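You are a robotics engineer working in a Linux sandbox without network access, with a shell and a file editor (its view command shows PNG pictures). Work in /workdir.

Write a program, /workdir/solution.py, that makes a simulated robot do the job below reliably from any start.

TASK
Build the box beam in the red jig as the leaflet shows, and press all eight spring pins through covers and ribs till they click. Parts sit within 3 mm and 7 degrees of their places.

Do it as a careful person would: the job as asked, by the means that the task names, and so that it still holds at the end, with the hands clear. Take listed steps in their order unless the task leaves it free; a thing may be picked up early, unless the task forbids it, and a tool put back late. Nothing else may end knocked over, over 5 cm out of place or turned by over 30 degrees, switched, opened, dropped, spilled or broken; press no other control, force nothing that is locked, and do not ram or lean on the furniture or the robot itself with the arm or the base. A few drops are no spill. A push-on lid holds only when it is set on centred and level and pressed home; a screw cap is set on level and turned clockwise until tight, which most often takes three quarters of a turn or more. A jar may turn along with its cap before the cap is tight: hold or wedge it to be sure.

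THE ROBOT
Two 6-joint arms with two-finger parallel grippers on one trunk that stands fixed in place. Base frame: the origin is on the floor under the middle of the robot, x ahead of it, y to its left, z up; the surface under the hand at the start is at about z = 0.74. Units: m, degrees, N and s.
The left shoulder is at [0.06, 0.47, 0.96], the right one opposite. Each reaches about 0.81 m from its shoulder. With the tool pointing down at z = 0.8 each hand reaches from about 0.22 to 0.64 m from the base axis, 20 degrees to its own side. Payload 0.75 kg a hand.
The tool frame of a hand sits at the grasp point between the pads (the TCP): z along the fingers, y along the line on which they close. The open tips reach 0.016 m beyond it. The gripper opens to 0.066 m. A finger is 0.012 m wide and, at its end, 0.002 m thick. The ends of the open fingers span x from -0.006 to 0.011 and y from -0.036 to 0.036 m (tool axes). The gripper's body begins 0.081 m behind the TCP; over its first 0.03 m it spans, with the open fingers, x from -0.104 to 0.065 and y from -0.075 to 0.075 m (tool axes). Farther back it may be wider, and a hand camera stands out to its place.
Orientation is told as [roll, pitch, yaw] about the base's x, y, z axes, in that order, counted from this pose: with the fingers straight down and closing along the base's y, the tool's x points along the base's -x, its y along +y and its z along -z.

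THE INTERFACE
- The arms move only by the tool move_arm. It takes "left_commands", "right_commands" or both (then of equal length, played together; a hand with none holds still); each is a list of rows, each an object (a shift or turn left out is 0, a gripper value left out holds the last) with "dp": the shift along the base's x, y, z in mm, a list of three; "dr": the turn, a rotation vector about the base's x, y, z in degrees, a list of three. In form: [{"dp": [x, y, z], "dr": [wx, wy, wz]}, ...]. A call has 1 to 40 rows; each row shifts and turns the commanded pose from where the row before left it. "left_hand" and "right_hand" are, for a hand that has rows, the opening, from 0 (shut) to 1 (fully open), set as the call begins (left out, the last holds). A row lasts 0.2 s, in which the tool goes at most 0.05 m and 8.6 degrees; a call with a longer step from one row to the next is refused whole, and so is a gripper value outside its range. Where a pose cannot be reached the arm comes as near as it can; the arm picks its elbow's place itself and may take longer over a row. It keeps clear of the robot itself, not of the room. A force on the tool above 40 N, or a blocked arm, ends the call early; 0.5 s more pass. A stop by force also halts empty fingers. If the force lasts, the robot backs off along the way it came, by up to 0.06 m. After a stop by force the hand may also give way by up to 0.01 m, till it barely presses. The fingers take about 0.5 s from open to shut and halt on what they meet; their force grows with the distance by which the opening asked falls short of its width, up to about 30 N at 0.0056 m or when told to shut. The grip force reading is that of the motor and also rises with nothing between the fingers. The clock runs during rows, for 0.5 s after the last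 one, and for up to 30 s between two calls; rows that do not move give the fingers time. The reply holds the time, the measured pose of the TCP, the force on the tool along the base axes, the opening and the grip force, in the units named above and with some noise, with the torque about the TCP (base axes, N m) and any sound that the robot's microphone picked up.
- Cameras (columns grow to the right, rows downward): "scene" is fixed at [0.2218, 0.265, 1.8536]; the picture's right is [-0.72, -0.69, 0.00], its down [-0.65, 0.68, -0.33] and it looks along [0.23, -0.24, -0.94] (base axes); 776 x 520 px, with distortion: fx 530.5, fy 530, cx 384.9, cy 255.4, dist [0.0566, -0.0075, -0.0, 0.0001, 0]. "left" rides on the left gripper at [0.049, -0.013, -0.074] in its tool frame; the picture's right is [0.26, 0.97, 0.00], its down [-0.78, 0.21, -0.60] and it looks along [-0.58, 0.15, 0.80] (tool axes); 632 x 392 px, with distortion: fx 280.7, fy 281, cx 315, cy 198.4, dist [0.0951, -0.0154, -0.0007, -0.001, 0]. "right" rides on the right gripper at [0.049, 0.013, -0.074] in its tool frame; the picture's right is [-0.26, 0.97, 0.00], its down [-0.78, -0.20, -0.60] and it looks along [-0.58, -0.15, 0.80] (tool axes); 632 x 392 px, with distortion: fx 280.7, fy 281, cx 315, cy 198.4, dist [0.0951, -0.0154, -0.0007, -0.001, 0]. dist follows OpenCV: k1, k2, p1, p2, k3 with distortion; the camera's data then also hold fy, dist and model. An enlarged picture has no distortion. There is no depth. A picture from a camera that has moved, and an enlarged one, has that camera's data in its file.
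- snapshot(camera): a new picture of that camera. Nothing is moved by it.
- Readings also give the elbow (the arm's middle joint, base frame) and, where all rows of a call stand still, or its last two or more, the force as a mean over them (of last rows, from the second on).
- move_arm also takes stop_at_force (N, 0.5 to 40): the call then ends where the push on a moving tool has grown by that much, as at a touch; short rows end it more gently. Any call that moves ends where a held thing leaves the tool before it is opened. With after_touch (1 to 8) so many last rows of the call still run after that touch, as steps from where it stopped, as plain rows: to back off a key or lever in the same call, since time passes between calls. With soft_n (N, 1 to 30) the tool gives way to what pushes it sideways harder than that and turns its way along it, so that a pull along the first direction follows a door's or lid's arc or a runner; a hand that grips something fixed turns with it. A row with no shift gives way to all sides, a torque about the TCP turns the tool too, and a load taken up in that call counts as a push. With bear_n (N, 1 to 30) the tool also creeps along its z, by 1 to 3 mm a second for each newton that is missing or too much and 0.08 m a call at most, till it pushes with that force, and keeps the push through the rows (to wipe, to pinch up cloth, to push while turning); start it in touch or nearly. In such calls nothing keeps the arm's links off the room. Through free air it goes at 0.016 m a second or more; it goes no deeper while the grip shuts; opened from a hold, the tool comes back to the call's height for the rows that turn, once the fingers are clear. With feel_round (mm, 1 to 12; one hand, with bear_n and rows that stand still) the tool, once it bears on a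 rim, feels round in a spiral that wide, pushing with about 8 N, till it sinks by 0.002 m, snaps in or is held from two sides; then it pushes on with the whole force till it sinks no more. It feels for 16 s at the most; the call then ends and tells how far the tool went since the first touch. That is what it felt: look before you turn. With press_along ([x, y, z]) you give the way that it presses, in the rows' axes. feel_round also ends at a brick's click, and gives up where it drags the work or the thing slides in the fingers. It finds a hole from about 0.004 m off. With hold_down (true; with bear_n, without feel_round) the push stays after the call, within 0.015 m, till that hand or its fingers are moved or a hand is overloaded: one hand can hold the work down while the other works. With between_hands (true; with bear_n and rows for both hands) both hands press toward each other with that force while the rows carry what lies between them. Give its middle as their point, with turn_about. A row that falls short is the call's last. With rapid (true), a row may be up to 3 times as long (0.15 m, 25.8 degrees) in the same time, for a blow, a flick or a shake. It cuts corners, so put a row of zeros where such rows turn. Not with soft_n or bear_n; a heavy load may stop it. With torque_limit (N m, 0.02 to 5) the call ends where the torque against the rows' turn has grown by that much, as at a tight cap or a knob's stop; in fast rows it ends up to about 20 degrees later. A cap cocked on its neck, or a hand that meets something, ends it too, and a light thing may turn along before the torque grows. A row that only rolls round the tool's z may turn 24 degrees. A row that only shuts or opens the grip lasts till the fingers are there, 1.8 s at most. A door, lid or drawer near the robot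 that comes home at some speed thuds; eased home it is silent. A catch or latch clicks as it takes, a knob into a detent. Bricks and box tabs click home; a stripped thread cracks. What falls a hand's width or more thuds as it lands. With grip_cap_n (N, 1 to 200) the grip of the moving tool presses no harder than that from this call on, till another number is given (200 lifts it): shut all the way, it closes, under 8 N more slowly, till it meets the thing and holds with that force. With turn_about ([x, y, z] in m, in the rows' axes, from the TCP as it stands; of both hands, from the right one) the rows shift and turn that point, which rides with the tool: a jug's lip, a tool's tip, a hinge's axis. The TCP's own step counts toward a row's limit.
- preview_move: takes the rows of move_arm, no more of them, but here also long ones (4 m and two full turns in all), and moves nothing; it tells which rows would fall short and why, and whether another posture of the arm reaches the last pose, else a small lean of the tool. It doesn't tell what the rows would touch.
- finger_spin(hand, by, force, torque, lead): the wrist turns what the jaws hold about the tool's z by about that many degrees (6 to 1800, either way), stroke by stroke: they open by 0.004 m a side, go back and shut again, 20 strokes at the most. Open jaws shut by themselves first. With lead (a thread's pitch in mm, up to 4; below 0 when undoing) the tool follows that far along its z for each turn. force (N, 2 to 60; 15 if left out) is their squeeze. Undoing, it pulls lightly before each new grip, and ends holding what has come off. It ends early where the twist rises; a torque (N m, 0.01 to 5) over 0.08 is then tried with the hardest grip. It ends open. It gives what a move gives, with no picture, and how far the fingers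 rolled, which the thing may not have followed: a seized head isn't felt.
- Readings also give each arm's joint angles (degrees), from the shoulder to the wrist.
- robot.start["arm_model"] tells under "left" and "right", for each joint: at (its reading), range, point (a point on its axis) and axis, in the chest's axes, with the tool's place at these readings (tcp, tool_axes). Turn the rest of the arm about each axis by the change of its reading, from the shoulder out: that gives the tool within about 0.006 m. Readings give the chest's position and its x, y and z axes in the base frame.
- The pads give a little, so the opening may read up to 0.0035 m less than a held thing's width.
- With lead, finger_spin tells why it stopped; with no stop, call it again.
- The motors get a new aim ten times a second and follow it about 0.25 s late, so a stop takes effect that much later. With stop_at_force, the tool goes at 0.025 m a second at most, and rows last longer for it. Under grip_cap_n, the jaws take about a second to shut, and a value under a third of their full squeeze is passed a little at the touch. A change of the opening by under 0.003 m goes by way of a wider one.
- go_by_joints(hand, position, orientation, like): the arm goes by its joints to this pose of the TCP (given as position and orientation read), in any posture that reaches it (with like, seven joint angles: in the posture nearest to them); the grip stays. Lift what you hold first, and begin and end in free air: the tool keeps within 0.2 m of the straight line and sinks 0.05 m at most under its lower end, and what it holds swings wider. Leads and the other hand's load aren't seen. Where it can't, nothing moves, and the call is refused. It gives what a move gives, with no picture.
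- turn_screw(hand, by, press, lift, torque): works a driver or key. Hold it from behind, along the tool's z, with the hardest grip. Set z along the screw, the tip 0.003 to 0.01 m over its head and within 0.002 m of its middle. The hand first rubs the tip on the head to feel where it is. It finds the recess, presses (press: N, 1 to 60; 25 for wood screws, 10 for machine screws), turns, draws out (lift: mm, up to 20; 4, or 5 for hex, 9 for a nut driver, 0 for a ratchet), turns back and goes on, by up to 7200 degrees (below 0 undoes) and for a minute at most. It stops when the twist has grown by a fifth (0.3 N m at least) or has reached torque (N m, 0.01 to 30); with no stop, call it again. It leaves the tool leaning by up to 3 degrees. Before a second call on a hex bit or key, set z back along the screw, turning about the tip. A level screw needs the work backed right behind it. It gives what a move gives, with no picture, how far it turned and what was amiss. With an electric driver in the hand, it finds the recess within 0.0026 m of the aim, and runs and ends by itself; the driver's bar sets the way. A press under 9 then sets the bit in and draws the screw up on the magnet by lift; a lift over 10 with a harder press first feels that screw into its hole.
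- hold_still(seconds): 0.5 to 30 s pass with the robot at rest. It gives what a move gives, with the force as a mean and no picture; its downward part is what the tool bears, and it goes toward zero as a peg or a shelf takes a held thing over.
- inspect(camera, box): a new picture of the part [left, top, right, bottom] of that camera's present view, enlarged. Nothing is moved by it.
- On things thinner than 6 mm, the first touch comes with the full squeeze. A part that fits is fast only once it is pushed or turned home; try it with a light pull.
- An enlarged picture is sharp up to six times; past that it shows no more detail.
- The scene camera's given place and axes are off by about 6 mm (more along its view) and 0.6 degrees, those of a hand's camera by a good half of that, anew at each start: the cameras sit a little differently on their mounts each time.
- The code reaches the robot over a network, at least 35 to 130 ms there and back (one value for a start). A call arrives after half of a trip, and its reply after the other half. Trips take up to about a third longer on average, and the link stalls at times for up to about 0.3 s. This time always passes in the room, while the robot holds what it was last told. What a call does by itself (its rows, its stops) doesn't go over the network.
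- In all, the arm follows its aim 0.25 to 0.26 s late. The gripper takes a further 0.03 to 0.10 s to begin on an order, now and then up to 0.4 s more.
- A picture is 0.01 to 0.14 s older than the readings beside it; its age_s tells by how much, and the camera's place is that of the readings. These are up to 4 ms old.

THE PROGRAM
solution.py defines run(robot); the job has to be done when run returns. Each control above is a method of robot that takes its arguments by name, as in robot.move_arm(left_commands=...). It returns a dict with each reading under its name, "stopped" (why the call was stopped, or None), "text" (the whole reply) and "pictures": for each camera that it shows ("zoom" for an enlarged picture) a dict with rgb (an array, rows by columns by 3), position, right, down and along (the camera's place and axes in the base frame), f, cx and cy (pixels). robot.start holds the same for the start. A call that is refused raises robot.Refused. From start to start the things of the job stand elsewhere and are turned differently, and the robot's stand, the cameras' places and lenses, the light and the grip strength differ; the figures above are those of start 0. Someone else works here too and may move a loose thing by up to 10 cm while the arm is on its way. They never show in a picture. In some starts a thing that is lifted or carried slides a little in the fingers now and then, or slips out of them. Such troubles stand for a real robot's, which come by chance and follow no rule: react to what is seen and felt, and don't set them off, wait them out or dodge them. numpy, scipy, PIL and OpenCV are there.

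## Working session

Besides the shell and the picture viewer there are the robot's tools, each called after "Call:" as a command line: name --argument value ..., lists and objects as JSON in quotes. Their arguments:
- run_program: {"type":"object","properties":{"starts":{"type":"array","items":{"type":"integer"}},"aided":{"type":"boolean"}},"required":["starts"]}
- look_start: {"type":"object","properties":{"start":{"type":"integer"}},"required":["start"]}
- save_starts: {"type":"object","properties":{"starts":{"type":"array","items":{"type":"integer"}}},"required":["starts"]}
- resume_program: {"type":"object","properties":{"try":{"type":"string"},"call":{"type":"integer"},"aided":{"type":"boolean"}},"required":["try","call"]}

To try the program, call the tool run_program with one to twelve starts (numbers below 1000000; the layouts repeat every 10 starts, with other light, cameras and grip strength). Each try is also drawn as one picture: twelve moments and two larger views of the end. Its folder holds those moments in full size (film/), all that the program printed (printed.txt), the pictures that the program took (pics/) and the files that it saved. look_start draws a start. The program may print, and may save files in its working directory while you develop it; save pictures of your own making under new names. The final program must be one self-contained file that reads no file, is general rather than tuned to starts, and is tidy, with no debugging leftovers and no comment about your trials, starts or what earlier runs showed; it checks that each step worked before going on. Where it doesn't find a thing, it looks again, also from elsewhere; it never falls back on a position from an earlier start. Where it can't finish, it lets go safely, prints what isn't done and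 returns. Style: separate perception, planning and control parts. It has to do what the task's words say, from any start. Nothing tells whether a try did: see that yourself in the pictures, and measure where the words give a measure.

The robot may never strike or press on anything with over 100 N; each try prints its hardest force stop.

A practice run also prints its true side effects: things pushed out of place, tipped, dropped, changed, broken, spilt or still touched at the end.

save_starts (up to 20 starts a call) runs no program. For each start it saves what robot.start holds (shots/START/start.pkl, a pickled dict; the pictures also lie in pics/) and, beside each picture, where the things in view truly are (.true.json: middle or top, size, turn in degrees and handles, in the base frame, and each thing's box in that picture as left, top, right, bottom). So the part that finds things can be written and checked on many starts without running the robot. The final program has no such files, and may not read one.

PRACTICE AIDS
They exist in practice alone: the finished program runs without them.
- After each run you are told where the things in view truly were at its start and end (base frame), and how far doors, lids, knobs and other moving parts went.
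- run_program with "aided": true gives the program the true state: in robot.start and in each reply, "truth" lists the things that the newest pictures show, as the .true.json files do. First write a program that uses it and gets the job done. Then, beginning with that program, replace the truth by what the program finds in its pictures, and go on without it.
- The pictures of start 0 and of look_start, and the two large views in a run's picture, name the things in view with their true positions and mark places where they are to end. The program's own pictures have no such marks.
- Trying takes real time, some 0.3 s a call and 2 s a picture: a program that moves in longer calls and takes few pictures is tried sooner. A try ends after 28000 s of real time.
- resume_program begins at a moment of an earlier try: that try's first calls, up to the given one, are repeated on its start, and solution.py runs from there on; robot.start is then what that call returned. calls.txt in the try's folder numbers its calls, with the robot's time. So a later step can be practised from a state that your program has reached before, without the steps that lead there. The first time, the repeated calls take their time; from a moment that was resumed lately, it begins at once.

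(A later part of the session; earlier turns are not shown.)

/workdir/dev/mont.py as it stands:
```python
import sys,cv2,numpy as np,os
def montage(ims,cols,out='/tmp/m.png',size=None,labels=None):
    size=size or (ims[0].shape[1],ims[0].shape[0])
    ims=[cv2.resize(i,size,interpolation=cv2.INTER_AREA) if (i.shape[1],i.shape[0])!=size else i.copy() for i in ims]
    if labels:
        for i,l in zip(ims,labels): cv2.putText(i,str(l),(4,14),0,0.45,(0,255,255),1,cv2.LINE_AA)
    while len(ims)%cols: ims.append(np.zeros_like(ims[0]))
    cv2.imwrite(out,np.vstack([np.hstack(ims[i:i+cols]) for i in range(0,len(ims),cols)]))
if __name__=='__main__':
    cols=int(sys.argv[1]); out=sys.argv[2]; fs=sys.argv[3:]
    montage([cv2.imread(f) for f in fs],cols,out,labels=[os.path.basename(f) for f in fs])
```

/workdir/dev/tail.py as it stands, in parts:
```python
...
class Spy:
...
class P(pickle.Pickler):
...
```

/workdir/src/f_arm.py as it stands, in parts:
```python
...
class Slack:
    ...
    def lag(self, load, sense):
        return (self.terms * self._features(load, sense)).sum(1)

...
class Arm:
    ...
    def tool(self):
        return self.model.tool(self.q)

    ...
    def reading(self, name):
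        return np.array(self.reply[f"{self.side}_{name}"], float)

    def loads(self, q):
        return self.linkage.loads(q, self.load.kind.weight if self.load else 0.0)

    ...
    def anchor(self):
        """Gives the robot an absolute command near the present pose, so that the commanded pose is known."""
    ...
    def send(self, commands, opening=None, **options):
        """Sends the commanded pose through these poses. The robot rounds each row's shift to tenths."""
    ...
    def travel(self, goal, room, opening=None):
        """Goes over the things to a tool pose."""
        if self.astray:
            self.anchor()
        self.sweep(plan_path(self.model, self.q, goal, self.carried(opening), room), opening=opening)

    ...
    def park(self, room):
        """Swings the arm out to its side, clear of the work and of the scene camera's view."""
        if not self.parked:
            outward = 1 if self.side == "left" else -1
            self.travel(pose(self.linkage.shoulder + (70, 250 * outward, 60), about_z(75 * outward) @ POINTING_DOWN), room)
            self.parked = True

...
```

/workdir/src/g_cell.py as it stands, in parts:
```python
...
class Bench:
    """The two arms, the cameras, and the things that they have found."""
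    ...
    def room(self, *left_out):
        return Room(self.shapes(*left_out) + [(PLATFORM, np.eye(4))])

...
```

```bash
cd /workdir && cat src/g_cell.py src/h_skills.py src/i_job.py
```

```text
# ======================================================================================
# CONTROL: what is known of the table, and how the robot looks for it
# ======================================================================================

SURVEYED = np.array([200, -680]), np.array([900, 680])


class Thing:
    """A thing on the bench. It is loose on the table, held, set in the beam, fixed, or lost."""

    def __init__(self, kind, at, state="loose"):
        self.kind, self.at, self.state = kind, at, state
        self.in_hand, self.grasp, self.failures = None, None, 0

    def lies(self):
        return self.state not in ("held", "lost")


class Bench:
    """The two arms, the cameras, and the things that they have found."""

    def __init__(self, robot):
        self.robot = robot
        self.arms = [Arm(robot, "left"), Arm(robot, "right")]
        self.things, self.table_edge = [], 290.0
        self.scene = View(robot.start["pictures"]["scene"])

    def of(self, kind, state=None):
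        return [thing for thing in self.things if thing.kind is kind and state in (None, thing.state)]

    def shapes(self, *left_out):
        return [(thing.kind.shape, thing.at) for thing in self.things if thing not in left_out and thing.lies()]

    def room(self, *left_out):
        return Room(self.shapes(*left_out) + [(PLATFORM, np.eye(4))])

    def summon(self, side):
        """The arm of that side, once the other is out of its way."""
        for arm in self.arms:
            if arm.side != side:
                arm.park(self.room())
        return self.arms[side == "right"]

    def recognise(self, view, thing):
        """Takes a loose thing's pose from a hand's picture; tells whether it was there."""
        kind, screens = thing.kind, self.shapes(thing)
        guesses = [thing.at]
        if kind is PIN:
            guesses.append(lay_pin(view.camera[:3, 3], thing.at @ pose((0, 0, 51), turn(180 * X)), screens))
        elif kind is RIB:
            guesses.append(nudged(thing.at, np.r_[0, 0, 0, 180 * Z]))
        fit = max((fit_shape([view], kind.shape, guess, resting_doubt(kind, guess, 4, 7), screens) for guess in guesses),
                  key=lambda fit: fit.merit)
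        if fit.holds():
            thing.at = kind.tidy(fit.at)
        return fit.holds()

    def seen_place(self, view, place, *left_out):
        """Where a pose in the beam lies for this picture's arm, going by the jig and by what is built."""
        parts = [(thing.kind.shape, inverse(place) @ thing.at) for thing in self.things
                 if (thing.kind is JIG or thing.state == "set") and thing.kind is not PIN and thing not in left_out]
        screens = [(thing.kind.shape, thing.at) for thing in self.things
                   if thing.state in ("held", "loose") or thing.state == "set" and thing.kind is PIN or thing in left_out]
        fit = fit_shape([view], joined(parts), place, doubt(1.5, 0.3), screens)
        return fit.at if fit.holds() else place

    def scene_views(self, low, high):
        """Enlarged pictures of the scene camera that cover a patch of the table."""
        grid = np.stack(np.meshgrid(*(np.arange(a, b, 20.0) for a, b in zip(low, high)), [TABLE]), -1).reshape(-1, 3)
        pixels = self.scene.project(grid)
        pixels = pixels[self.scene.shows(pixels)]
        distance = np.linalg.norm(np.median(grid, axis=0) - self.scene.camera[:3, 3])
        size = self.scene.size * min(0.8 * self.scene.f / distance, 1.0)
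        views = []
        while len(pixels):
            corner = np.clip(pixels[pixels[:, 0].argmin()] - 20, 0, None)
            corner[1] = pixels[pixels[:, 0] < corner[0] + size[0] - 20, 1].min() - 20
            corner = np.clip(corner, 0, self.scene.size - size)
            box = np.r_[corner, corner + size].astype(int).tolist()
            views.append(View(self.robot.inspect(camera="scene", box=box)["pictures"]["zoom"], self.scene.camera))
            inner = np.where(corner > 0, corner + 8, -1), np.where(corner + size < self.scene.size - 1, corner + size - 8, 1e4)
            pixels = pixels[~((pixels > inner[0]) & (pixels < inner[1])).all(1)]
        return views

    def calibrate(self, jig):
        """Each hand looks at the jig and at its own fingers from several sides. Gives the jig's true pose."""
        calibration = Calibration([arm.model for arm in self.arms], jig)
        for arm in self.arms:
            outward = 1 if arm.side == "left" else -1
            for tilt, swing, roll, opening in ((5, 0, 0, 66), (25, -40, -60, 50), (35, 0, -140, 66),
                                               (45, 25, 120, 36), (20, 45, 70, 66), (30, -35, 160, 50)):
                target = calibration.jig()[:3, 3] + 50 * outward * Y
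                tool = viewpoint(arm.model, target, 230, tilt, outward * swing, outward * roll)
                arm.travel(tool, self.room(), opening)
                view = arm.look()
                camera, view.camera, view.screens = view.camera, np.eye(4), []
                fit = fit_shape([view], fingers_shape(arm.width), arm.model.told_fingers, doubt(4.5, 0.35))
                if fit.support > 0.5:
                    calibration.see_fingers(arm.model, fit)
                view.camera, view.screens = arm.model.camera(arm.q), [(fingers_shape(arm.width), arm.tool)]
                fit = fit_shape([view], JIG.shape, calibration.jig(), calibration.expected_doubt(arm.model, arm.q), tries=10)
                if fit.support > 0.5:
                    calibration.see_jig(arm.model, arm.q, inverse(view.camera) @ fit.at, fit.spread)
            arm.park(self.room())
        return calibration.jig()

    def take_stock(self):
        """Finds the jig, calibrates arms and scene camera on it, and finds everything else."""
        for arm in self.arms:
            arm.park(self.room())
        views = self.scene_views(*SURVEYED)
        top = top_view(views, *SURVEYED, 0.8)
        masks = colour_masks(top)
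        self.add_leaflet(top, masks)
        fits = find_resting(top, masks["red"] & ~self.covered(top), JIG)
        if not fits:
            raise Setback("the jig is not to be seen")
        seen = fit_shape([top], JIG.shape, fits[0].at, doubt((8, 8, 12), (0.1, 0.1, 1))).at
        jig = self.calibrate(fits[0].at)
        self.scene.camera = shifted(self.scene.camera, (TABLE - seen[2, 3]) * Z)
        self.scene.camera = jig @ inverse(level_pose((*seen[:2, 3], TABLE), yaw_of(seen))) @ self.scene.camera
        for view in views:
            view.camera = self.scene.camera
        self.things = []
        self.first_survey(top_view(views, *SURVEYED, 0.8), jig)

    def add_leaflet(self, top, masks):
        leaflet = find_leaflet(top, masks)
        if leaflet is not None:
            self.things.append(Thing(LEAFLET, leaflet, "fixed"))

    def covered(self, view, *kinds):
        """The pixels that known things of these kinds take up; with none named, all but the jig, which others may lie on."""
        taken = np.zeros(view.seen.shape, bool)
        for thing in self.things:
            if (thing.kind in kinds if kinds else thing.kind is not JIG) and thing.lies():
                rim = 1 if thing.state == "loose" else 7
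                taken |= cv2.dilate(silhouette(view, thing.kind.shape, thing.at), np.ones((rim, rim))) > 0
        return taken

    def first_survey(self, top, jig):
        masks = colour_masks(top)
        self.table_edge = find_table_edge(top)
        self.add_leaflet(top, masks)
        self.things.append(Thing(JIG, jig, "fixed"))
        for fit in find_resting(top, masks["white"] & ~self.covered(top), PIN_STAND)[:1]:
            self.things.append(Thing(PIN_STAND, fit.at, "fixed"))
        for fit in find_resting(top, masks["plain"] & ~self.covered(top), FULL_RACK)[:1]:
            self.things += [Thing(RACK, fit.at, "fixed")] + [Thing(BAFFLE, fit.at @ slot) for slot in RACK_SLOTS]
        for kind in (CHANNEL, RIB, BAFFLE, COVER, PIN):
            self.things += [Thing(kind, np.eye(4), "lost") for _ in range(kind.count - len(self.of(kind)))]
        self.find_lost(top, masks)

    def find_lost(self, view, masks):
        """Gives the lost things the places at which the picture shows things of their kind."""
        for kind in (CHANNEL, RIB, BAFFLE, COVER, PIN):
            for rests in (kind.rests[:1], kind.rests[1:]):
                if not (rests and self.of(kind, "lost")):
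                    continue
                mask = masks[kind.colour] & ~(self.covered(view, LEAFLET, PIN) if kind is PIN else self.covered(view))
                for fit in find_resting(view, mask, kind, rests, self.shapes()):
                    lost = self.of(kind, "lost")
                    if lost and fit.merit > (0.38 if kind is PIN else 0.52):
                        thing = min(lost, key=lambda thing: np.linalg.norm(kind.middle(thing.at) - kind.middle(fit.at)))
                        thing.at, thing.state = kind.tidy(fit.at), "loose"

    def survey(self):
        """Finds the loose things anew, but for the baffles, which stand nearly edge-on to the scene camera."""
        for arm in self.arms:
            arm.park(self.room())
        top = top_view(self.scene_views(*SURVEYED), *SURVEYED, 0.8)
        for thing in self.things:
            if thing.state == "loose" and thing.kind is not BAFFLE:
                thing.state = "lost"
        self.find_lost(top, colour_masks(top))


# ======================================================================================
# CONTROL: handling the parts
# ======================================================================================


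class Hands:
    """Picks parts up, passes them on, sets them down and builds them in. A step that fails raises a Setback."""

    def __init__(self, bench):
        self.bench = bench

    def pick_up(self, thing, move):
        """Takes a loose part. Leaves it if a close look shows that the planned grasp won't do."""
        bench, arm = self.bench, self.bench.summon(move.side)
        lookout = stand_off(arm.model, shifted(thing.at @ move.approach, 10 * Z), arm.carried(move.opening), bench.room())
        arm.travel(lookout, bench.room(), move.opening)
        before = thing.at
        if not bench.recognise(arm.look(), thing):
            raise Setback(f"the {thing.kind.name} is not where it was")
        if np.linalg.norm(gap(before, thing.at)[3:]) > 30 or not move.still_fits(arm.model, thing.kind, thing.at, bench.room(thing)):
            return
        tool, tips = thing.at @ move.approach, np.array([2.5, 0, 16])
        arm.glide(shifted(tool, HOVER * Z), shifted(tool, 11 * Z), opening=move.opening)
        arm.lower(tool, tips, (4, 0), 3, f"the fingers don't get down beside the {thing.kind.name}")
        self.close_on(arm, thing, move.grasp)
        arm.glide(shifted(arm.tool, HOVER * Z))
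        self.check_hold(arm, arm.look())

    def close_on(self, arm, thing, grasp):
        """Shuts the fingers on a part, which turns and shifts it to lie square between them."""
        opening, in_hand = arm.opening, inverse(arm.tool) @ thing.at
        arm.grip(0)
        width = arm.width
        if not -4 < width - grasp.width < 3:
            arm.grip(opening)
            raise Setback(f"the fingers shut to {width:.0f} mm on the {thing.kind.name}")
        closing, pinched = in_hand[:3, :3] @ grasp.tool[:3, 1], carry(in_hand, grasp.point)
        square = turn(unit(np.cross(closing, Y)) * angle_between(closing, Y))
        thing.in_hand = pose(pinched * [1, 0, 1], square) @ shifted(in_hand, -pinched)
        arm.load, thing.state, thing.grasp = thing, "held", grasp

    def check_hold(self, arm, view):
        """Sees how the part sits in the fingers now."""
        thing = arm.load
        guess = arm.tool @ thing.in_hand
        lever = -guess[:3, :3] @ thing.grasp.point
        best = None
        for slide, swing, side in ((0.6, 0.8, 0.6), (3, 6, 2), (8, 25, 4)):
            spread = doubt((slide, side / 3 + 0.1, slide), (side, swing, side), arm.tool, lever)
            fit = fit_shape([view], thing.kind.shape, guess, spread)
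            best = fit if best is None or fit.merit > best.merit + 0.04 else best
            if slide > 1 and best.merit > 0.5:
                break
        if not best.holds():
            raise Setback(f"the {thing.kind.name} is not seen in the fingers")
        thing.at, thing.in_hand = best.at, inverse(arm.tool) @ best.at

    def back_off(self, arm):
        """After a setback: lifts the hand clear and sees whether it still holds its part."""
        if arm.astray:
            arm.send([shifted(arm.command, 45 * Z)])
            arm.anchor()
        else:
            arm.glide(raised(arm.model, arm.tool, np.zeros((1, 3)), arm.tool[2, 3] + 40))
        if arm.load:
            try:
                self.check_hold(arm, arm.look())
            except Setback:
                arm.load.state, arm.load = "lost", None

    def held_grasp(self, arm):
        thing = arm.load
        return Grasp(inverse(thing.in_hand), thing.grasp.point, thing.grasp.width, 0, thing.grasp.fine)

    def let_go(self, arm, state):
        """Opens the fingers as far as there is room, and lifts the hand off the part."""
        thing, room = arm.load, self.bench.room()
        thing.at, thing.state, arm.load = arm.tool @ thing.in_hand, state, None
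        openings = [min(thing.grasp.width + spare, FULL_OPENING) for spare in SPARES + (4,)]
        arm.grip(next((opening for opening in openings if all(
            room.clearance(hand_shape(opening, arm.side), shifted(arm.tool, rise * Z), 2) > 1.5 for rise in (0, 10, 24))), openings[-1]))
        above = shifted(arm.tool, HOVER * Z)
        arm.glide(above, stand_off(arm.model, above, arm.carried(), self.bench.room(), 25))

    def set_down(self, arm, destination):
        """Puts the held part on the table."""
        thing = arm.load
        arm.travel(shifted(destination @ inverse(thing.in_hand), HOVER * Z), self.bench.room())
        self.check_hold(arm, arm.look())
        tool, point = destination @ inverse(thing.in_hand), thing.kind.middle(thing.in_hand)
        arm.glide(shifted(tool, 22 * Z), shifted(tool, 9 * Z))
        arm.step_to(tool, point, 3)
        arm.step_to(tool, point, -1, free=False)
        self.let_go(arm, "loose")
        thing.at = shifted(destination, (thing.kind.middle(thing.at) - thing.kind.middle(destination)) * [1, 1, 0])

    def hand_over(self, giver, move):
        """Holds the part out; the other hand looks at it, comes along its fingers and takes it."""
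        bench, thing, taker = self.bench, giver.load, self.bench.arms[move.taker.side == "right"]
        giver.travel(move.destination @ inverse(thing.in_hand), bench.room())
        self.check_hold(giver, giver.look())
        offered = [(shape, giver.tool @ at) for shape, at in giver.carried()]
        tool = thing.at @ move.taker.approach
        taker.travel(shifted(tool, -90 * tool[:3, 2]), Room(bench.shapes() + offered), move.taker.opening)
        taker.glide(shifted(tool, -45 * tool[:3, 2]))
        fit = fit_shape([taker.look()], thing.kind.shape, thing.at, doubt(3, 1), [(fingers_shape(giver.width), giver.tool)])
        if fit.support < 0.35:
            raise Setback(f"the {taker.side} hand doesn't see the {thing.kind.name} that is held out")
        tool = fit.at @ move.taker.approach
        taker.glide(shifted(tool, -25 * tool[:3, 2]), tool)
        taker.nudge(taker.miss(tool, 16 * Z))
        opening = thing.grasp.width + 16
        thing.at = fit.at
        self.close_on(taker, thing, move.taker.grasp)
        giver.load = None
        giver.grip(opening)
        giver.glide(shifted(giver.tool, -90 * giver.tool[:3, 2]))
        giver.park(Room(bench.shapes() + [(shape, taker.tool @ at) for shape, at in taker.carried()]))
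        self.check_hold(taker, taker.look())

    def aim_at(self, arm, destination):
        """Looks at the held part and at the beam; gives the tool's pose in which the part is home."""
        view = arm.look()
        self.check_hold(arm, view)
        return self.bench.seen_place(view, destination) @ inverse(arm.load.in_hand)

    def build_in(self, arm, goal, destination):
        bench, thing = self.bench, arm.load
        above = shifted(destination @ inverse(thing.in_hand), (goal.rise + 10) * Z)
        arm.travel(stand_off(arm.model, above, arm.carried(), bench.room(), 25), bench.room())
        before, tool = thing.in_hand, self.aim_at(arm, destination)
        if np.linalg.norm(gap(before, thing.in_hand)) > 4:
            return False
        arm.line_up(tool, thing.in_hand[:3, 3], goal.rise + 3, 1.0)
        tool = self.aim_at(arm, destination)
        foot = thing.in_hand[:3, 3]
        arm.lower(tool, foot, [h for h in (36, 19, 8) if h < goal.rise], 4, f"the {thing.kind.name} is held up")
        arm.lower(tool, foot, [0], 8, f"the {thing.kind.name} is held up")
        self.let_go(arm, "set")
        self.check_set(arm, thing, destination)
        return True

    def check_set(self, arm, thing, destination):
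        view = arm.look()
        seen = self.bench.seen_place(view, destination, thing)
        view.camera = destination @ inverse(seen) @ view.camera
        fit = fit_shape([view], thing.kind.shape, destination, doubt(1.5, 2), self.bench.shapes(thing))
        thing.at = fit.at
        return fit


# ======================================================================================
# THE JOB
# ======================================================================================

GOALS = ([Goal(CHANNEL, np.eye(4), 13)]
         + [Goal(RIB, level_pose((x, 0, 2), yaw), 44) for x, yaw in ((33, 0), (95, 180), (-33, 180), (-95, 0))]
         + [Goal(BAFFLE, pose((x, 0, 2)), 44) for x in (128, 0, -128)]
         + [Goal(COVER, pose((x, 0, 40)), 28) for x in (64, -64)]
         + [Goal(PIN, pose((half * x, y, 35)), 7) for half in (1, -1) for x in (94, 34) for y in (-16.5, 16.5)])


class Job:
    def __init__(self, robot):
        self.bench = Bench(robot)
        self.hands = Hands(self.bench)

    def channel(self):
        placed = self.bench.of(CHANNEL, "set")
        seat = shifted(self.bench.of(JIG)[0].at, 10 * Z)
        if not placed:
            return seat
        at = max((placed[0].at @ twin for twin in CHANNEL.twins), key=lambda at: at[:3, 0] @ seat[:3, 0])
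        return level_pose((*at[:2, 3], seat[2, 3]), yaw_of(at))

    def planner(self, goal, thing):
        bench = self.bench
        return Planner([arm.model for arm in bench.arms], goal, self.channel(), bench.room(thing), bench.table_edge)

    def advance(self, goal):
        """Takes the next step toward a goal; tells whether that filled it."""
        bench, hands = self.bench, self.hands
        arm = next((arm for arm in bench.arms if arm.load), None)
        if arm is None:
            moves = [(self.planner(goal, thing).from_table(thing.at), thing) for thing in bench.of(goal.kind, "loose")]
            move, thing = min(((move, thing) for move, thing in moves if move), key=lambda pair: pair[0].rank())
            hands.pick_up(thing, move)
            return False
        move = self.planner(goal, arm.load).from_hand(arm.model, hands.held_grasp(arm))
        if move.final:
            return hands.build_in(arm, goal, move.destination)
        if move.taker:
            hands.hand_over(arm, move)
        else:
            hands.set_down(arm, move.destination)
        return False

    def recover(self):
        for arm in self.bench.arms:
            if not arm.parked:
                self.hands.back_off(arm)
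        if not any(arm.load for arm in self.bench.arms):
            self.bench.survey()

    def fill(self, goal):
        for _ in range(12):
            try:
                if self.advance(goal):
                    return True
            except Setback as setback:
                print(setback)
                self.recover()
        return False
```

```bash
cd /workdir && cat dev/tail.py /tmp/t2.py dev/build.py dev/show.sh dev/ck.py dev/offline.py dev/ed.py; cat /tmp/q.py
```

```text
# ---------------- development only ----------------
import pickle,time,traceback,sys,os,io
np.set_printoptions(precision=2,suppress=True,linewidth=170)
class Spy:
    def __init__(s,robot,n=0): s._r=robot; s.n=n; s.start=robot.start; s.Refused=robot.Refused; s.last=robot.start; s.truth=None
    def __getattr__(s,name):
        f=getattr(s._r,name)
        def call(**k):
            r=f(**k); s.n+=1; s.last=r if 'time' in r else s.last
            if r.get('truth'): s.truth=r['truth']
            extra=[l for l in r['text'].splitlines() if not l.startswith('stops so far') and any(w in l.lower() for w in ('sound','click','thud','stop','short','felt','sank'))]
            if extra: print('   [%d] %s: %s'%(s.n,name,' / '.join(extra)[:400]))
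            return r
        return call
G=globals(); SPY=[None]; QUIET=[True]; VIEWS=[]
NAMED={k:v for k,v in G.items() if isinstance(v,(Kind,type))}
NAMED.update({k+'.shape':v.shape for k,v in list(NAMED.items()) if isinstance(v,Kind)}); NAMED.update({'goal%d'%i:g for i,g in enumerate(GOALS)})
IDS={id(v):k for k,v in NAMED.items()}
class P(pickle.Pickler):
    def persistent_id(s,o): return 'robot' if o is SPY[0] else IDS.get(id(o))
class U(pickle.Unpickler):
    def persistent_load(s,k): return SPY[0] if k=='robot' else NAMED[k]
def checkpoint(job,k):
    for a in job.bench.arms: a.reply={x:v for x,v in a.reply.items() if x!='pictures'}
    P(open('ck_%d.pkl'%SPY[0].n,'wb')).dump((job,k)); print('=== checkpoint call %d (goal %s) t=%.0f cpu=%.0f'%(SPY[0].n,k,SPY[0].last['time'],time.process_time()))
def overlay(view,items,scale=1,img=None):
    im=cv2.resize(view.rgb[:,:,::-1],None,fx=scale,fy=scale,interpolation=cv2.INTER_CUBIC).copy() if img is None else img
    for shape,at,*rest in items:
        t=Trace(view,shape,at,rest[0] if rest else (),count=2000)
        if not len(t.points): continue
        px,n,_=t.linearise(at); off,st=t.match(px,n,1.5)
        for p,o,s in zip(px,off,st):
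            c=(0,255,0) if s>0.3 and abs(o)<1.3 else (0,0,255)
            q=((p+0.5)*scale-0.5).round().astype(int); im[q[1],q[0]]=c
            if scale>1: im[q[1]:q[1]+2,q[0]:q[0]+2]=c
    return im
_fit=fit_shape; IM={}
def fit_shape(views,shape,guess,spread,screens=(),tries=6):
    fit=_fit(views,shape,guess,spread,screens,tries); who=sys._getframe(1).f_code.co_name
    if who=='<genexpr>' or who=='<listcomp>': who=sys._getframe(2).f_code.co_name
    if not QUIET[0] and who!='best_resting_fit':
        n=SPY[0].n; name=IDS.get(id(shape),'beam').split('.')[0]
        print('   [%d] %s %s sup %.2f/%.2f n %d d %s sd %s'%(n,who,name,fit.support,fit.firmness,fit.points,gap(guess,fit.at),np.sqrt(np.diag(fit.spread))))
        v=views[0]; P(open('fits.pkl','ab')).dump((n,who,name,cv2.imencode('.png',v.rgb)[1],v.f,v.middle,v.camera,v.screens,shape,guess,spread,screens,fit.at))
        if views[0].size[0]<800:
            IM[n]=overlay(views[0],[(shape,fit.at,screens)],2,IM.get(n)); cv2.imwrite('v%03d.jpg'%n,IM[n],[1,88])
            for m in [m for m in IM if m!=n]: del IM[m]
    return fit
def trace(cls,name,say):
    f=getattr(cls,name)
    def g(s,*a,**k):
        r=f(s,*a,**k)
        if not QUIET[0]: print(say(s,r,*a,**k))
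        return r
    setattr(cls,name,g)
def before(cls,name,say):
    f=getattr(cls,name)
    def g(s,*a,**k):
        print(say(s,*a,**k)); return f(s,*a,**k)
    setattr(cls,name,g)
def tilt(t): return 't%.0f%s'%(angle_between(t[:3,2],-Z),'H' if t[2,0]>0 else 'L')
trace(Arm,'step_to',lambda s,r,goal,point,height,free=True,**k:'   [%d] step h%.1f off %s rot %s F %s'%(SPY[0].n,height,-s.miss(goal,point),gap(goal,s.tool)[3:].round(1),s.reading('ft_force')))
trace(Arm,'glide',lambda s,r,*t,**k:'   [%d] glide off %s'%(SPY[0].n,gap(t[-1],s.tool).round(1)))
trace(Arm,'grip',lambda s,r,o,**k:'   [%d] grip %s -> %.1f force %.1f'%(SPY[0].n,o,s.width,s.reading('grasp_force')))
before(Hands,'pick_up',lambda s,th,m:'PICK %s %s by %s %s o%s w%s sk%s cost %.1f final %s'%(th.kind.name,th.kind.middle(th.at).round(),m.side,tilt(th.at@m.approach),m.opening,m.grasp.width,m.skew,m.cost,m.final))
before(Hands,'set_down',lambda s,a,d:'SET DOWN %s %s'%(d[:3,3].round(),tilt(d@inverse(a.load.in_hand))))
before(Hands,'hand_over',lambda s,a,m:'HAND OVER %s %s %s'%(m.destination[:3,3].round(),tilt(m.destination@inverse(a.load.in_hand)),tilt(m.destination@m.taker.approach)))
before(Hands,'build_in',lambda s,a,g,d:'BUILD IN %s %s by %s %s bend %.0f'%(g.kind.name,g.in_channel[:3,3],a.side,tilt(d@inverse(a.load.in_hand)),a.model.joints(d@inverse(a.load.in_hand))[2]-a.linkage.crook))
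def resumed(robot):
    """resume_program: the checkpoint is named in /workdir/dev/resume.txt"""
    if robot.start['time']<1: return None
    path=open('/workdir/dev/resume.txt').read().strip(); SPY[0].n=int(path.split('_')[-1][:-4])
    return U(open(path,'rb')).load()
trace(Bench,'survey',lambda s,r:'SURVEY '+' '.join('%s%s%s'%(t.kind.name[:3],t.kind.middle(t.at).round().astype(int),'LOST' if t.state=='lost' else '') for t in s.things if t.state in('loose','lost')))
def run(robot):
    SPY[0]=spy=Spy(robot)
    try:
        job,k0=resumed(robot) or (None,0)
        if job is None:
            job=Job(spy); job.bench.take_stock(); checkpoint(job,0)
        QUIET[0]=False
        for k in range(k0,8):
            assert job.fill(GOALS[k]); checkpoint(job,k+1)
    except Exception: traceback.print_exc(file=sys.stdout)
    finally: print('\n'*3000)
import sys,glob
parts=sorted(glob.glob('/workdir/src/*.py'))
s=''.join(open(p).read() for p in parts)
for tail in sys.argv[1:]: s+='\n\n'+open(tail).read()
open('/workdir/solution.py','w').write(s)
compile(s,'solution.py','exec'); print(len(s.splitlines()),'lines')
#!/bin/bash
# show.sh [run prefix]: printed output of the newest (or given) run
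cd /workdir/runs; d=${1:-$(ls -d [0-9]* | tail -1)}; for x in ${d%%_*}*; do echo "## $x"; grep -v '^$' $x/printed.txt | sed 's/  */ /g; s/\[ /[/g; s/ sd \[.*//' ; done
from vis import *
exec(open('/workdir/dev/tail.py').read())
SPY[0]=object()
def ck(path): return U(open('/workdir/runs/'+path,'rb')).load()[0]
def fits(run):
    f=open('/workdir/runs/%s/fits.pkl'%run,'rb'); out=[]
    while True:
        try: n,who,name,png,fo,mid,cam,scr,shape,guess,spread,screens,at=U(f).load()
        except EOFError: return out
        v=View(dict(f=fo,cx=mid[0],cy=mid[1],rgb=cv2.imdecode(png,1)),cam); v.screens=scr
        out.append(dict(n=n,who=who,name=name,view=v,shape=shape,guess=guess,spread=spread,screens=screens,at=at))
from vis import *
def bench(k,run='016'):
    o=pickle.load(open(f'/workdir/runs/{run}_start{k}/log.pkl','rb'))
    class R: start=o['start']
    b=Bench(R)
    for a,e,f in zip(b.arms,o['errors'],o['fingers']): a.model.errors=e; a.model.fingers=f
    rgb,f,m,cam,seen=o['top']; top=View(dict(rgb=rgb,f=f,cx=m[0],cy=m[1]),cam); top.seen=seen
    b.first_survey(top,o['jig'])
    return b,top,o
KINDS={k.name:k for k in (JIG,LEAFLET,RACK,PIN_STAND,CHANNEL,RIB,BAFFLE,COVER,PIN)}
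def quick(k,run='016'):
    o=pickle.load(open(f'/workdir/runs/{run}_start{k}/log.pkl','rb'))
    class R: start=o['start']
    b=Bench(R)
    for a,e,f in zip(b.arms,o['errors'],o['fingers']): a.model.errors=e; a.model.fingers=f
    T,b.table_edge=pickle.load(open(f'/workdir/dev/things{k}.pkl','rb'))
    b.things=[Thing(KINDS[n],at,s) for n,at,s in T]
    return b
def sub(path, old, new, count=1):
    path='/workdir/'+path if not path.startswith('/') else path
    s=open(path).read(); assert s.count(old)==count or (count==0 and old in s),(path,old,s.count(old)); open(path,'w').write(s.replace(old,new))
import sys; sys.path.insert(0,'/workdir/dev')
from offline import *
def desc(m,at,ap=True):
    t=at@(m.approach if ap else m.grasp.tool)
    return '%s t%.0f%s o%s w%.0f sk%.0f'%(m.side[0],angle_between(t[:3,2],-Z),'H' if t[2,0]>0 else 'L',m.opening,m.grasp.width,np.linalg.norm(gap(m.approach,m.grasp.tool)[3:]))
GOALS=[Goal(CHANNEL,np.eye(4),13)]+[Goal(RIB,level_pose((x,0,2),yaw),44) for x,yaw in((33,0),(95,180),(-33,180),(-95,0))]
GOALS+=[Goal(BAFFLE,pose((x,0,2)),44) for x in (128,0,-128)]+[Goal(COVER,pose((x,0,40)),28) for x in(64,-64)]
GOALS+=[Goal(PIN,pose((s*x,y,35)),7) for s in(1,-1) for x in (94,34) for y in(-16.5,16.5)]
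for k in map(int,sys.argv[1:]):
    b=quick(k); C=b.of(JIG)[0].at@pose((0,0,10)); models=[a.model for a in b.arms]
    print('layout',k,'jig',C[:3,3])
    for g in GOALS:
        t0=time.time(); s=''
        for step in range(4):
            opts=[]
            for th in b.of(g.kind,'loose'):
                m=Planner(models,g,C,b.room(th),b.table_edge).from_table(th.at)
                if m: opts.append((m.rank(),id(th),th,m))
            if not opts: s+=' NONE'; break
            _,_,th,m=min(opts)
            s+=' | (%.0f,%.0f) %.1f %s -> '%(*th.kind.middle(th.at)[:2],m.cost,desc(m,th.at))
            if m.taker:
                s+='hand %s -> '%desc(m.taker,m.destination)
                th.state='held'
                m=Planner(models,g,C,b.room(th),b.table_edge).from_hand(models[m.taker.side=='right'],m.taker.grasp)
            th.at=m.destination; s+='%s %s'%('goal' if m.final else '(%.0f,%.0f)'%tuple(th.kind.middle(th.at)[:2]),desc(m,th.at,False).split()[1])
            if m.final: th.state='set'; break
        print('%.1fs'%(time.time()-t0),g.kind.name,s)
```

```bash
cd /workdir && dev/show.sh 024 | cut -c1-260 | head -80; ls runs/024_start1; sed -n 45,75p runs/024_start1/calls.txt | cut -c1-220
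```

```text
## 024_start1
=== checkpoint call 49 (goal 0) t=135 cpu=6
PICK channel [411. 82. 763.] by right t37H o66.0 w54 sk0 cost 0.2 final True
 [52] recognise CHANNEL sup 0.71/0.57 n 547 d [0.79 1.58 0.2 0.08 0.28 -0.21]
 [53] glide off [0.2 0.7 0.3 -0. 0. -0.2]
 [54] step h4.0 off [-0.93 -0.04 3.41] rot [0.5 -0.5 0.3] F [-1.9 -0.7 3.3]
 [55] step h0.0 off [-0.76 -1.23 -1.66] rot [0.2 -0.2 0.2] F [-10.5 -10.6 3.9]
 [56] grip 0 -> 53.9 force 32.9
 [57] move_arm: stopped in row 6 (right hand): the force on the tool passed its limit at 40 N (the readings are from after the stop); the commanded pose is now the measured one
the right arm's move ended early: stopped in row 6 (right hand): the force on the tool passed its limit at 40 N (the readings are from after the stop); the commanded pose is now the measured one
 [60] check_hold CHANNEL sup 0.69/0.60 n 312 d [-0.07 0.58 -0.38 2.94 0.1 -0.24]
 [60] check_hold CHANNEL sup 0.70/0.60 n 308 d [-0.11 0.82 -0.3 3.4 0.19 -0.27]
BUILD IN channel [0. 0. 0.] by right t34H bend 39
 [61] move_arm: stopped in row 8 (right hand): the force on the tool passed its limit at 40 N (the readings are from after the stop); the commanded pose is now the measured one
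the right arm's move ended early: stopped in row 8 (right hand): the force on the tool passed its limit at 40 N (the readings are from after the stop); the commanded pose is now the measured one
 [64] check_hold CHANNEL sup 0.65/0.59 n 299 d [-0.13 2.4 -0.58 5.05 0.06 -0.49]
 [64] check_hold CHANNEL sup 0.71/0.63 n 298 d [-0.13 3.1 -0.49 6.1 0.14 -0.64]
BUILD IN channel [0. 0. 0.] by right t28H bend 31
 [65] move_arm: stopped in row 6 (right hand): the force on the tool passed its limit at 40 N (the readings are from after the stop); the commanded pose is now the measured one
the right arm's move ended early: stopped in row 6 (right hand): the force on the tool passed its limit at 40 N (the readings are from after the stop); the commanded pose is now the measured one
 [68] check_hold CHANNEL sup 0.65/0.56 n 296 d [-0.1 1.73 -0.47 3.47 -0.03 -0.61]
 [68] check_hold CHANNEL sup 0.66/0.57 n 297 d [-0.04 2.07 -0.41 3.99 -0.07 -0.76]
BUILD IN channel [0. 0. 0.] by right t25H bend 25
 [69] move_arm: stopped in row 6 (right hand): the force on the tool passed its limit at 40 N (the readings are from after the stop); the commanded pose is now the measured one
the right arm's move ended early: stopped in row 6 (right hand): the force on the tool passed its limit at 40 N (the readings are from after the stop); the commanded pose is now the measured one
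 [72] check_hold CHANNEL sup 0.59/0.56 n 299 d [0.18 1.8 -0.41 3.59 -0.41 -0.87]
 [72] check_hold CHANNEL sup 0.62/0.59 n 300 d [0.22 2.2 -0.41 4.16 -0.45 -1.04]
Traceback (most recent call last):
 File "solution.py", line 2033, in run
 assert job.fill(GOALS[k]); checkpoint(job,k+1)
 ~~~~~~~~^^^^^^^^^^
 File "solution.py", line 1941, in fill
 if self.advance(goal):
 ~~~~~~~~~~~~^^^^^^
 File "solution.py", line 1923, in advance
 if move.final:
 ^^^^^^^^^^
AttributeError: 'NoneType' object has no attribute 'final'
calls.txt
ck_49.pkl
film
film.png
fits.pkl
pics
printed.txt
solution.py
v052.jpg
v060.jpg
v064.jpg
v068.jpg
v072.jpg
45 116.2 s snapshot
46 123.7 s move_arm
47 123.7 s snapshot
48 132.6 s move_arm
49 135.3 s move_arm
50 146.8 s move_arm
51 149.7 s move_arm
52 149.8 s snapshot
53 152.7 s move_arm
54 153.6 s move_arm
55 154.4 s move_arm
56 155.9 s move_arm
57 157.5 s move_arm
58 158.3 s move_arm
59 159.1 s go_by_joints
60 159.2 s snapshot
61 161.3 s move_arm
62 162.0 s move_arm
63 162.8 s go_by_joints
64 162.9 s snapshot
65 164.6 s move_arm
66 165.4 s move_arm
67 166.2 s go_by_joints
68 166.2 s snapshot
69 168.0 s move_arm
70 168.7 s move_arm
71 169.5 s go_by_joints
72 169.6 s snapshot
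```

```bash
cd /workdir && cat dev/vis.py | head -60; ls runs/00[6-9]* runs/01[0-5]* | head -120 | tr '\n' ' '
```

```text
import sys,pickle,time,glob
sys.path[:0]=['/workdir/dev']
exec(''.join(open(p).read() for p in sorted(glob.glob('/workdir/src/*.py'))))
from mont import montage
np.set_printoptions(precision=2,suppress=True,linewidth=170)
def overlay(view,items,scale=1,img=None):
    im=cv2.resize(view.rgb[:,:,::-1],None,fx=scale,fy=scale,interpolation=cv2.INTER_CUBIC).copy() if img is None else img
    for shape,at,*rest in items:
        t=Trace(view,shape,at,rest[0] if rest else (),count=2000)
        if not len(t.points): continue
        px,n,_=t.linearise(at); off,st=t.match(px,n,1.5)
        for p,o,s in zip(px,off,st):
            c=(0,255,0) if s>0.3 and abs(o)<1.3 else (0,0,255)
            q=((p+0.5)*scale-0.5).round().astype(int); im[q[1],q[0]]=c
            if scale>1: im[q[1]:q[1]+2,q[0]:q[0]+2]=c
    return im
def load(run,zoom=True):
    L=pickle.load(open(f'/workdir/runs/{run}/log.pkl','rb'))
    return [l for l in L if l[0]=='pic' and (not zoom or 'dist' not in l[3])]
runs/006_start12: calls.txt film film.png log.pkl pics printed.txt solution.py start.pkl  runs/006_start5: calls.txt film film.png log.pkl pics printed.txt solution.py start.pkl  runs/006_start9: calls.txt film film.png log.pkl pics printed.txt solution.py start.pkl  runs/007_start5: calls.txt film film.png log.pkl pics printed.txt solution.py start.pkl  runs/008_start0: calls.txt film film.png pics printed.txt solution.py  runs/008_start1: calls.txt film film.png pics printed.txt solution.py  runs/009_start0: calls.txt film film.png log.pkl pics printed.txt solution.py start.pkl  runs/009_start1: calls.txt film film.png log.pkl pics printed.txt solution.py start.pkl  runs/010_start0: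 calls.txt film film.png log.pkl pics printed.txt solution.py start.pkl  runs/011_start0: calls.txt film film.png log.pkl pics printed.txt solution.py start.pkl  runs/012_start0: calls.txt film film.png log.pkl pics printed.txt solution.py  runs/012_start1: calls.txt film film.png log.pkl pics printed.txt solution.py  runs/013_start0: calls.txt film film.png log.pkl pics 
```

```bash
cd /workdir && cat > /tmp/t3.py <<'EOF'
def run(robot):
    SPY[0]=spy=Spy(robot); L=[]
    try:
        b=Bench(spy)
        for a in b.arms: a.park(b.room())
        a=b.arms[1]
        def rec(tag):
            L.append((tag,a.aim.copy(),a.q.copy(),a.reading('ft_force'),a.reading('moment')))
        for bend in (90,60,45,32,22):
            lean=88-bend/2
            q0=np.array([a.linkage.sense*40,lean-a.linkage.crook,bend+a.linkage.crook,0,180-35-lean-bend,0.])
            if q0[4]<20: q0[4]=20
            t=a.linkage.tool(q0)
            if t[2,3]<900:
                while a.linkage.tool(q0)[2,3]<900: q0[1]-=2; q0[4]+=2
            a.travel(a.model.tool(q0),b.room()); rec('arrive')
            for s,e in ((-1,1),(1,-1),(-1,-1),(1,1),(-1,1),(0,0),(-1,0),(0,0),(0,1)):
                aim=a.q+a.slack.lag(a.loads(a.q),np.zeros(6))+np.array([0,2.5*s,2*e,0,0,0])
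                try: a.send([a.linkage.tool(x) for x in np.linspace(a.aim,aim,4)[1:]])
                except Setback as x: print(x); a.anchor(); continue
                rec((bend,s,e)); print(bend,s,e,'lag',(a.aim-a.q).round(2),'F',a.reading('ft_force'),np.linalg.norm(a.reading('ft_force')).round(),a.reading('moment'))
        print(a.reply['text'])
    except Exception: traceback.print_exc(file=sys.stdout)
    finally:
        P(open('log.pkl','wb')).dump((L,a.linkage)); print('\n'*3000)
EOF
python3 dev/build.py dev/tail.py /tmp/t3.py
```

```text
2049 lines
```

Call:
run_program --starts '[1]' --aided true

```text
start 1: the program ran to its end; ended at 94 s after 56 calls; force stops 0; side effects: none; picture: runs/025_start1/film.png
truly, at the start (base frame, m): notched channel middle [0.409, 0.086, 0.763], turned 93.0 degrees; flanged rib middle [0.609, 0.102, 0.759], turned -9.0 degrees; flanged rib middle [0.663, 0.263, 0.759], turned -86.0 degrees; flanged rib middle [0.638, 0.185, 0.759], turned -18.0 degrees; flanged rib middle [0.389, 0.315, 0.759], turned -66.0 degrees; baffle plate middle [0.545, 0.33, 0.779], turned -90.0 degrees; baffle plate middle [0.545, 0.29, 0.779], turned -90.0 degrees; baffle plate middle [0.545, 0.25, 0.779], turned -90.0 degrees; hat cover middle [0.674, -0.314, 0.748], turned 42.0 degrees; hat cover middle [0.626, -0.079, 0.748], turned 102.0 degrees; spring pin middle [0.398, -0.255, 0.746], turned -31.0 degrees; spring pin middle [0.325, -0.301, 0.746], turned 120.0 degrees; spring pin middle [0.523, -0.183, 0.746], turned -101.0 degrees; spring pin middle [0.277, -0.172, 0.746], turned 118.0 degrees; spring pin middle [0.321, -0.018, 0.746], turned 91.0 degrees; spring pin middle [0.436, -0.108, 0.746],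 turned 10.0 degrees
truly, at the end (base frame, m): notched channel middle [0.409, 0.086, 0.763], turned 93.0 degrees; flanged rib middle [0.609, 0.102, 0.759], turned -9.0 degrees; flanged rib middle [0.663, 0.263, 0.759], turned -86.0 degrees; flanged rib middle [0.638, 0.185, 0.759], turned -18.0 degrees; flanged rib middle [0.389, 0.315, 0.759], turned -66.0 degrees; baffle plate middle [0.545, 0.33, 0.779], turned -90.0 degrees; baffle plate middle [0.545, 0.29, 0.779], turned -90.0 degrees; baffle plate middle [0.545, 0.25, 0.779], turned -90.0 degrees; hat cover middle [0.674, -0.314, 0.748], turned 42.0 degrees; hat cover middle [0.626, -0.079, 0.748], turned 102.0 degrees; spring pin middle [0.398, -0.255, 0.746], turned -31.0 degrees; spring pin middle [0.325, -0.301, 0.746], turned 120.0 degrees; spring pin middle [0.277, -0.172, 0.746], turned 118.0 degrees; spring pin middle [0.321, -0.018, 0.746], turned 91.0 degrees; spring pin middle [0.436, -0.108, 0.746], turned 10.0 degrees; spring pin middle [0.322, -0.109, 0.746], turned -178.0 degrees
```

```bash
cd /workdir && dev/show.sh 025 | cut -c1-260
```

```text
## 025_start1
90 -1 1 lag [-0.14 -1.73 -0.08 -0.15 -0.11 0.21] F [9.5 7.5 -2.5] 12.0 [-0.12 0.17 -0.02]
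90 1 -1 lag [-0.15 -0.2 -1.11 0.07 0.26 -0.05] F [-6.8 -6.6 0.3] 9.0 [0.04 0.05 0.01]
90 -1 -1 lag [-0.12 -1.73 -0.85 0.08 -0.2 -0.04] F [0.7 0.8 -6.1] 6.0 [-0.08 0.03 0.05]
90 1 1 lag [-0.05 -0.14 -0.09 0.21 -0.07 -0.27] F [1.6 0.8 3.2] 4.0 [0.03 0.03 0. ]
90 -1 1 lag [-0.19 -1.73 0.12 0.2 -0.28 -0.12] F [9. 8. -3.3] 12.0 [0.11 -0.22 0.03]
90 0 0 lag [-0.17 -0.92 -0.47 0.22 0.12 -0.09] F [5.3 3.1 0.8] 6.0 [-0.2 0.14 -0.01]
90 -1 0 lag [-0.13 -1.82 -0.39 0.13 -0.45 -0.37] F [3. 2.4 -5.6] 7.0 [0.22 -0.18 -0.06]
90 0 0 lag [-0.17 -0.86 -0.5 -0.15 0.08 0.21] F [1. 0.9 -0.7] 2.0 [-0.12 0.03 -0.01]
90 0 1 lag [-0.15 -0.91 -0.14 -0.06 -0.01 0.05] F [2.5 2.8 -0.9] 4.0 [-0.01 -0.12 0.04]
60 -1 1 lag [-0.16 -2.2 -0.05 0.18 -0.27 -0.27] F [13.7 11.5 -2.4] 18.0 [-0.01 0.13 -0.05]
60 1 -1 lag [-0.16 -0.21 -1.31 -0.01 0.14 -0.05] F [-10.1 -8.6 0.6] 13.0 [-0.07 0.14 0.02]
60 -1 -1 lag [-0.11 -2.25 -0.76 0.39 -0.33 -0.29] F [3.8 3.7 -4.3] 7.0 [-0.13 0.08 0.03]
60 1 1 lag [-0.21 -0.36 -0.09 -0.11 -0.21 0.07] F [0.8 0.8 3.7] 4.0 [-0.17 0.14 0.04]
60 -1 1 lag [-0.08 -2.19 -0.05 -0.03 -0.14 0.13] F [13.1 10.7 -2.6] 17.0 [-0.15 0.09 0.02]
60 0 0 lag [-0.15 -1.22 -0.63 0.14 0.2 -0.06] F [5.6 4.3 -1. ] 7.0 [-0.24 0.14 0.01]
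60 -1 0 lag [-0.06 -2.14 -0.41 -0.37 -0.35 0.42] F [7.8 6.5 -2.8] 11.0 [-0.2 0.09 0.05]
60 0 0 lag [-0.03 -1.18 -0.48 -0.26 -0.23 0.26] F [-4.7 -2.9 -2.5] 6.0 [0.09 -0.19 0.02]
60 0 1 lag [-0.12 -1.21 -0.05 -0.06 -0.25 0.13] F [5.9 5.1 0.7] 8.0 [-0.22 0.14 0. ]
45 -1 1 lag [-0.06 -2.61 0.59 0.21 -0.61 -0.23] F [14.6 12.9 -2.3] 20.0 [0.13 -0.25 0.01]
45 1 -1 lag [-0.12 -0.44 -0.9 0.09 -0.12 -0.23] F [-13.3 -10.5 -0.4] 17.0 [0.1 -0.24 0. ]
45 -1 -1 lag [-0.01 -2.22 -1.08 -0.04 0. -0.01] F [2.4 2.2 -5.9] 7.0 [0.15 -0.03 -0.01]
45 1 1 lag [-0.15 -0.36 -0.29 0.2 -0.04 -0.25] F [1.9 0.3 3.5] 4.0 [-0.15 0.15 -0.03]
45 -1 1 lag [-0.05 -2.15 -0.27 -0.2 -0.04 0.11] F [15.8 12.9 -2.3] 21.0 [-0.04 -0.02 -0.01]
45 0 0 lag [-0.08 -1.25 -0.69 -0.04 0.28 0.05] F [11. 8.3 1. ] 14.0 [-0.17 0.13 0.01]
45 -1 0 lag [-0.08 -2.41 -0.53 0.02 -0.53 -0.17] F [6.5 5.8 -4.1] 10.0 [-0.23 0.11 0. ]
45 0 0 lag [-0.1 -1.14 -0.65 0.11 0.18 -0.17] F [0. 0.4 -0.5] 1.0 [0.1 0.04 -0.01]
45 0 1 lag [-0.07 -1.23 -0.16 -0.08 -0.04 0.01] F [5.2 3.6 1.8] 7.0 [-0.03 0.16 -0.04]
32 -1 1 lag [-0.04 -2.3 -0.25 0.03 -0.04 0.04] F [18.3 15.7 -0.3] 24.0 [-0.14 0.15 -0.01]
32 1 -1 lag [-0.07 -0.65 -0.51 0.05 -0.22 -0.06] F [-17. -13.8 -2.1] 22.0 [0.12 -0.23 -0.03]
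32 -1 -1 lag [-0.06 -2.6 -0.44 -0.03 -0.33 0.06] F [2.5 2.3 -5.8] 7.0 [0.1 -0.17 -0.02]
32 1 1 lag [-0.07 -0.18 -0.52 0.03 0.12 0.11] F [-0.6 -1.4 3. ] 3.0 [0.2 -0.14 -0.01]
32 -1 1 lag [-0.05 -2.25 -0.32 -0.25 -0.07 0.21] F [19.3 16.2 0.1] 25.0 [-0.18 0.13 0.04]
32 0 0 lag [-0.07 -1.19 -0.87 -0.03 0.02 -0.03] F [-0.2 -1. -1.1] 2.0 [-0.07 0.03 -0.02]
32 -1 0 lag [-0.05 -2.41 -0.63 -0.05 -0.23 -0.01] F [6.1 6.2 -3.5] 9.0 [0.04 0. -0.05]
32 0 0 lag [-0.07 -1.14 -0.71 0.04 -0.18 0.01] F [-8.9 -8.6 -3.1] 13.0 [0.23 -0.1 0. ]
32 0 1 lag [-0.08 -1.22 -0.19 0.07 -0.16 -0.06] F [0.6 2.3 0.2] 2.0 [0.22 -0.13 -0.03]
22 -1 1 lag [-0.06 -2.18 -0.68 -0.05 -0.04 -0. ] F [21.2 17.2 -0.6] 27.0 [-0.23 0.12 0.02]
22 1 -1 lag [-0.08 -0.26 -1.32 -0.06 0.08 0.04] F [-17. -14.6 -1.3] 22.0 [0.01 -0.08 0.01]
22 -1 -1 lag [-0.02 -2.44 -1.08 -0.04 0.11 -0.07] F [3.2 2.7 -5.4] 7.0 [0.12 -0.23 -0.02]
22 1 1 lag [-0.12 -0.39 -0.6 -0.04 0.02 -0.05] F [-9.1 -7. 1.7] 12.0 [0.13 -0.22 -0.04]
22 -1 1 lag [-0.03 -2.45 -0.14 -0.07 -0.12 0.07] F [22. 18. -1.] 28.0 [-0.18 0.17 0. ]
22 0 0 lag [-0.07 -1.34 -0.57 -0.03 -0.18 -0.03] F [-2.4 -1.1 -0.9] 3.0 [-0.13 0.03 -0.01]
22 -1 0 lag [-0.03 -2.8 -0.21 -0.05 -0.47 -0. ] F [5.3 5.1 -5.5] 9.0 [0.12 -0.18 0.01]
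22 0 0 lag [-0.09 -1.12 -0.52 0.15 -0.2 -0.07] F [-9. -8.1 -1.8] 12.0 [0.18 -0.07 -0.02]
22 0 1 lag [-0.03 -1.38 -0.23 -0.04 -0.16 -0.01] F [1.7 2.8 -0.1] 3.0 [0.12 -0.02 0.01]
time: 93.7
left_position: [0.1281, 0.718, 1.0209]
left_orientation: [0.0, -0.1, 74.9]
left_ft_force: [0.1, 0.7, 0.5]
left_moment: [-0.01, 0.0, 0.01]
left_grip_width: 0.066
left_grasp_force: 0.1
left_joint angles: [-74.7, -18.7, 0.0, 116.9, 0.0, 81.7, 0.2]
left_elbow: [0.0502, 0.4311, 1.2638]
right_position: [0.5892, -0.025, 0.9029]
right_orientation: [-0.1, -34.4, 40.2]
right_ft_force: [1.7, 2.8, -0.1]
right_moment: [0.12, -0.02, 0.01]
right_grip_width: 0.0662
right_grasp_force: 0.0
right_joint angles: [40.1, 54.7, 0.0, 38.6, -0.1, 52.4, -0.1]
right_elbow: [0.272, -0.2914, 1.0857]
right joints allow a turn about the tool's z of: [170.0, -170.0]
chest position: [-0.0003, 0.0, 0.9601]
chest axes: [[1.0, 0.0, 0.0], [0.0, 1.0, 0.0], [0.0, 0.0, 1.0]]
```

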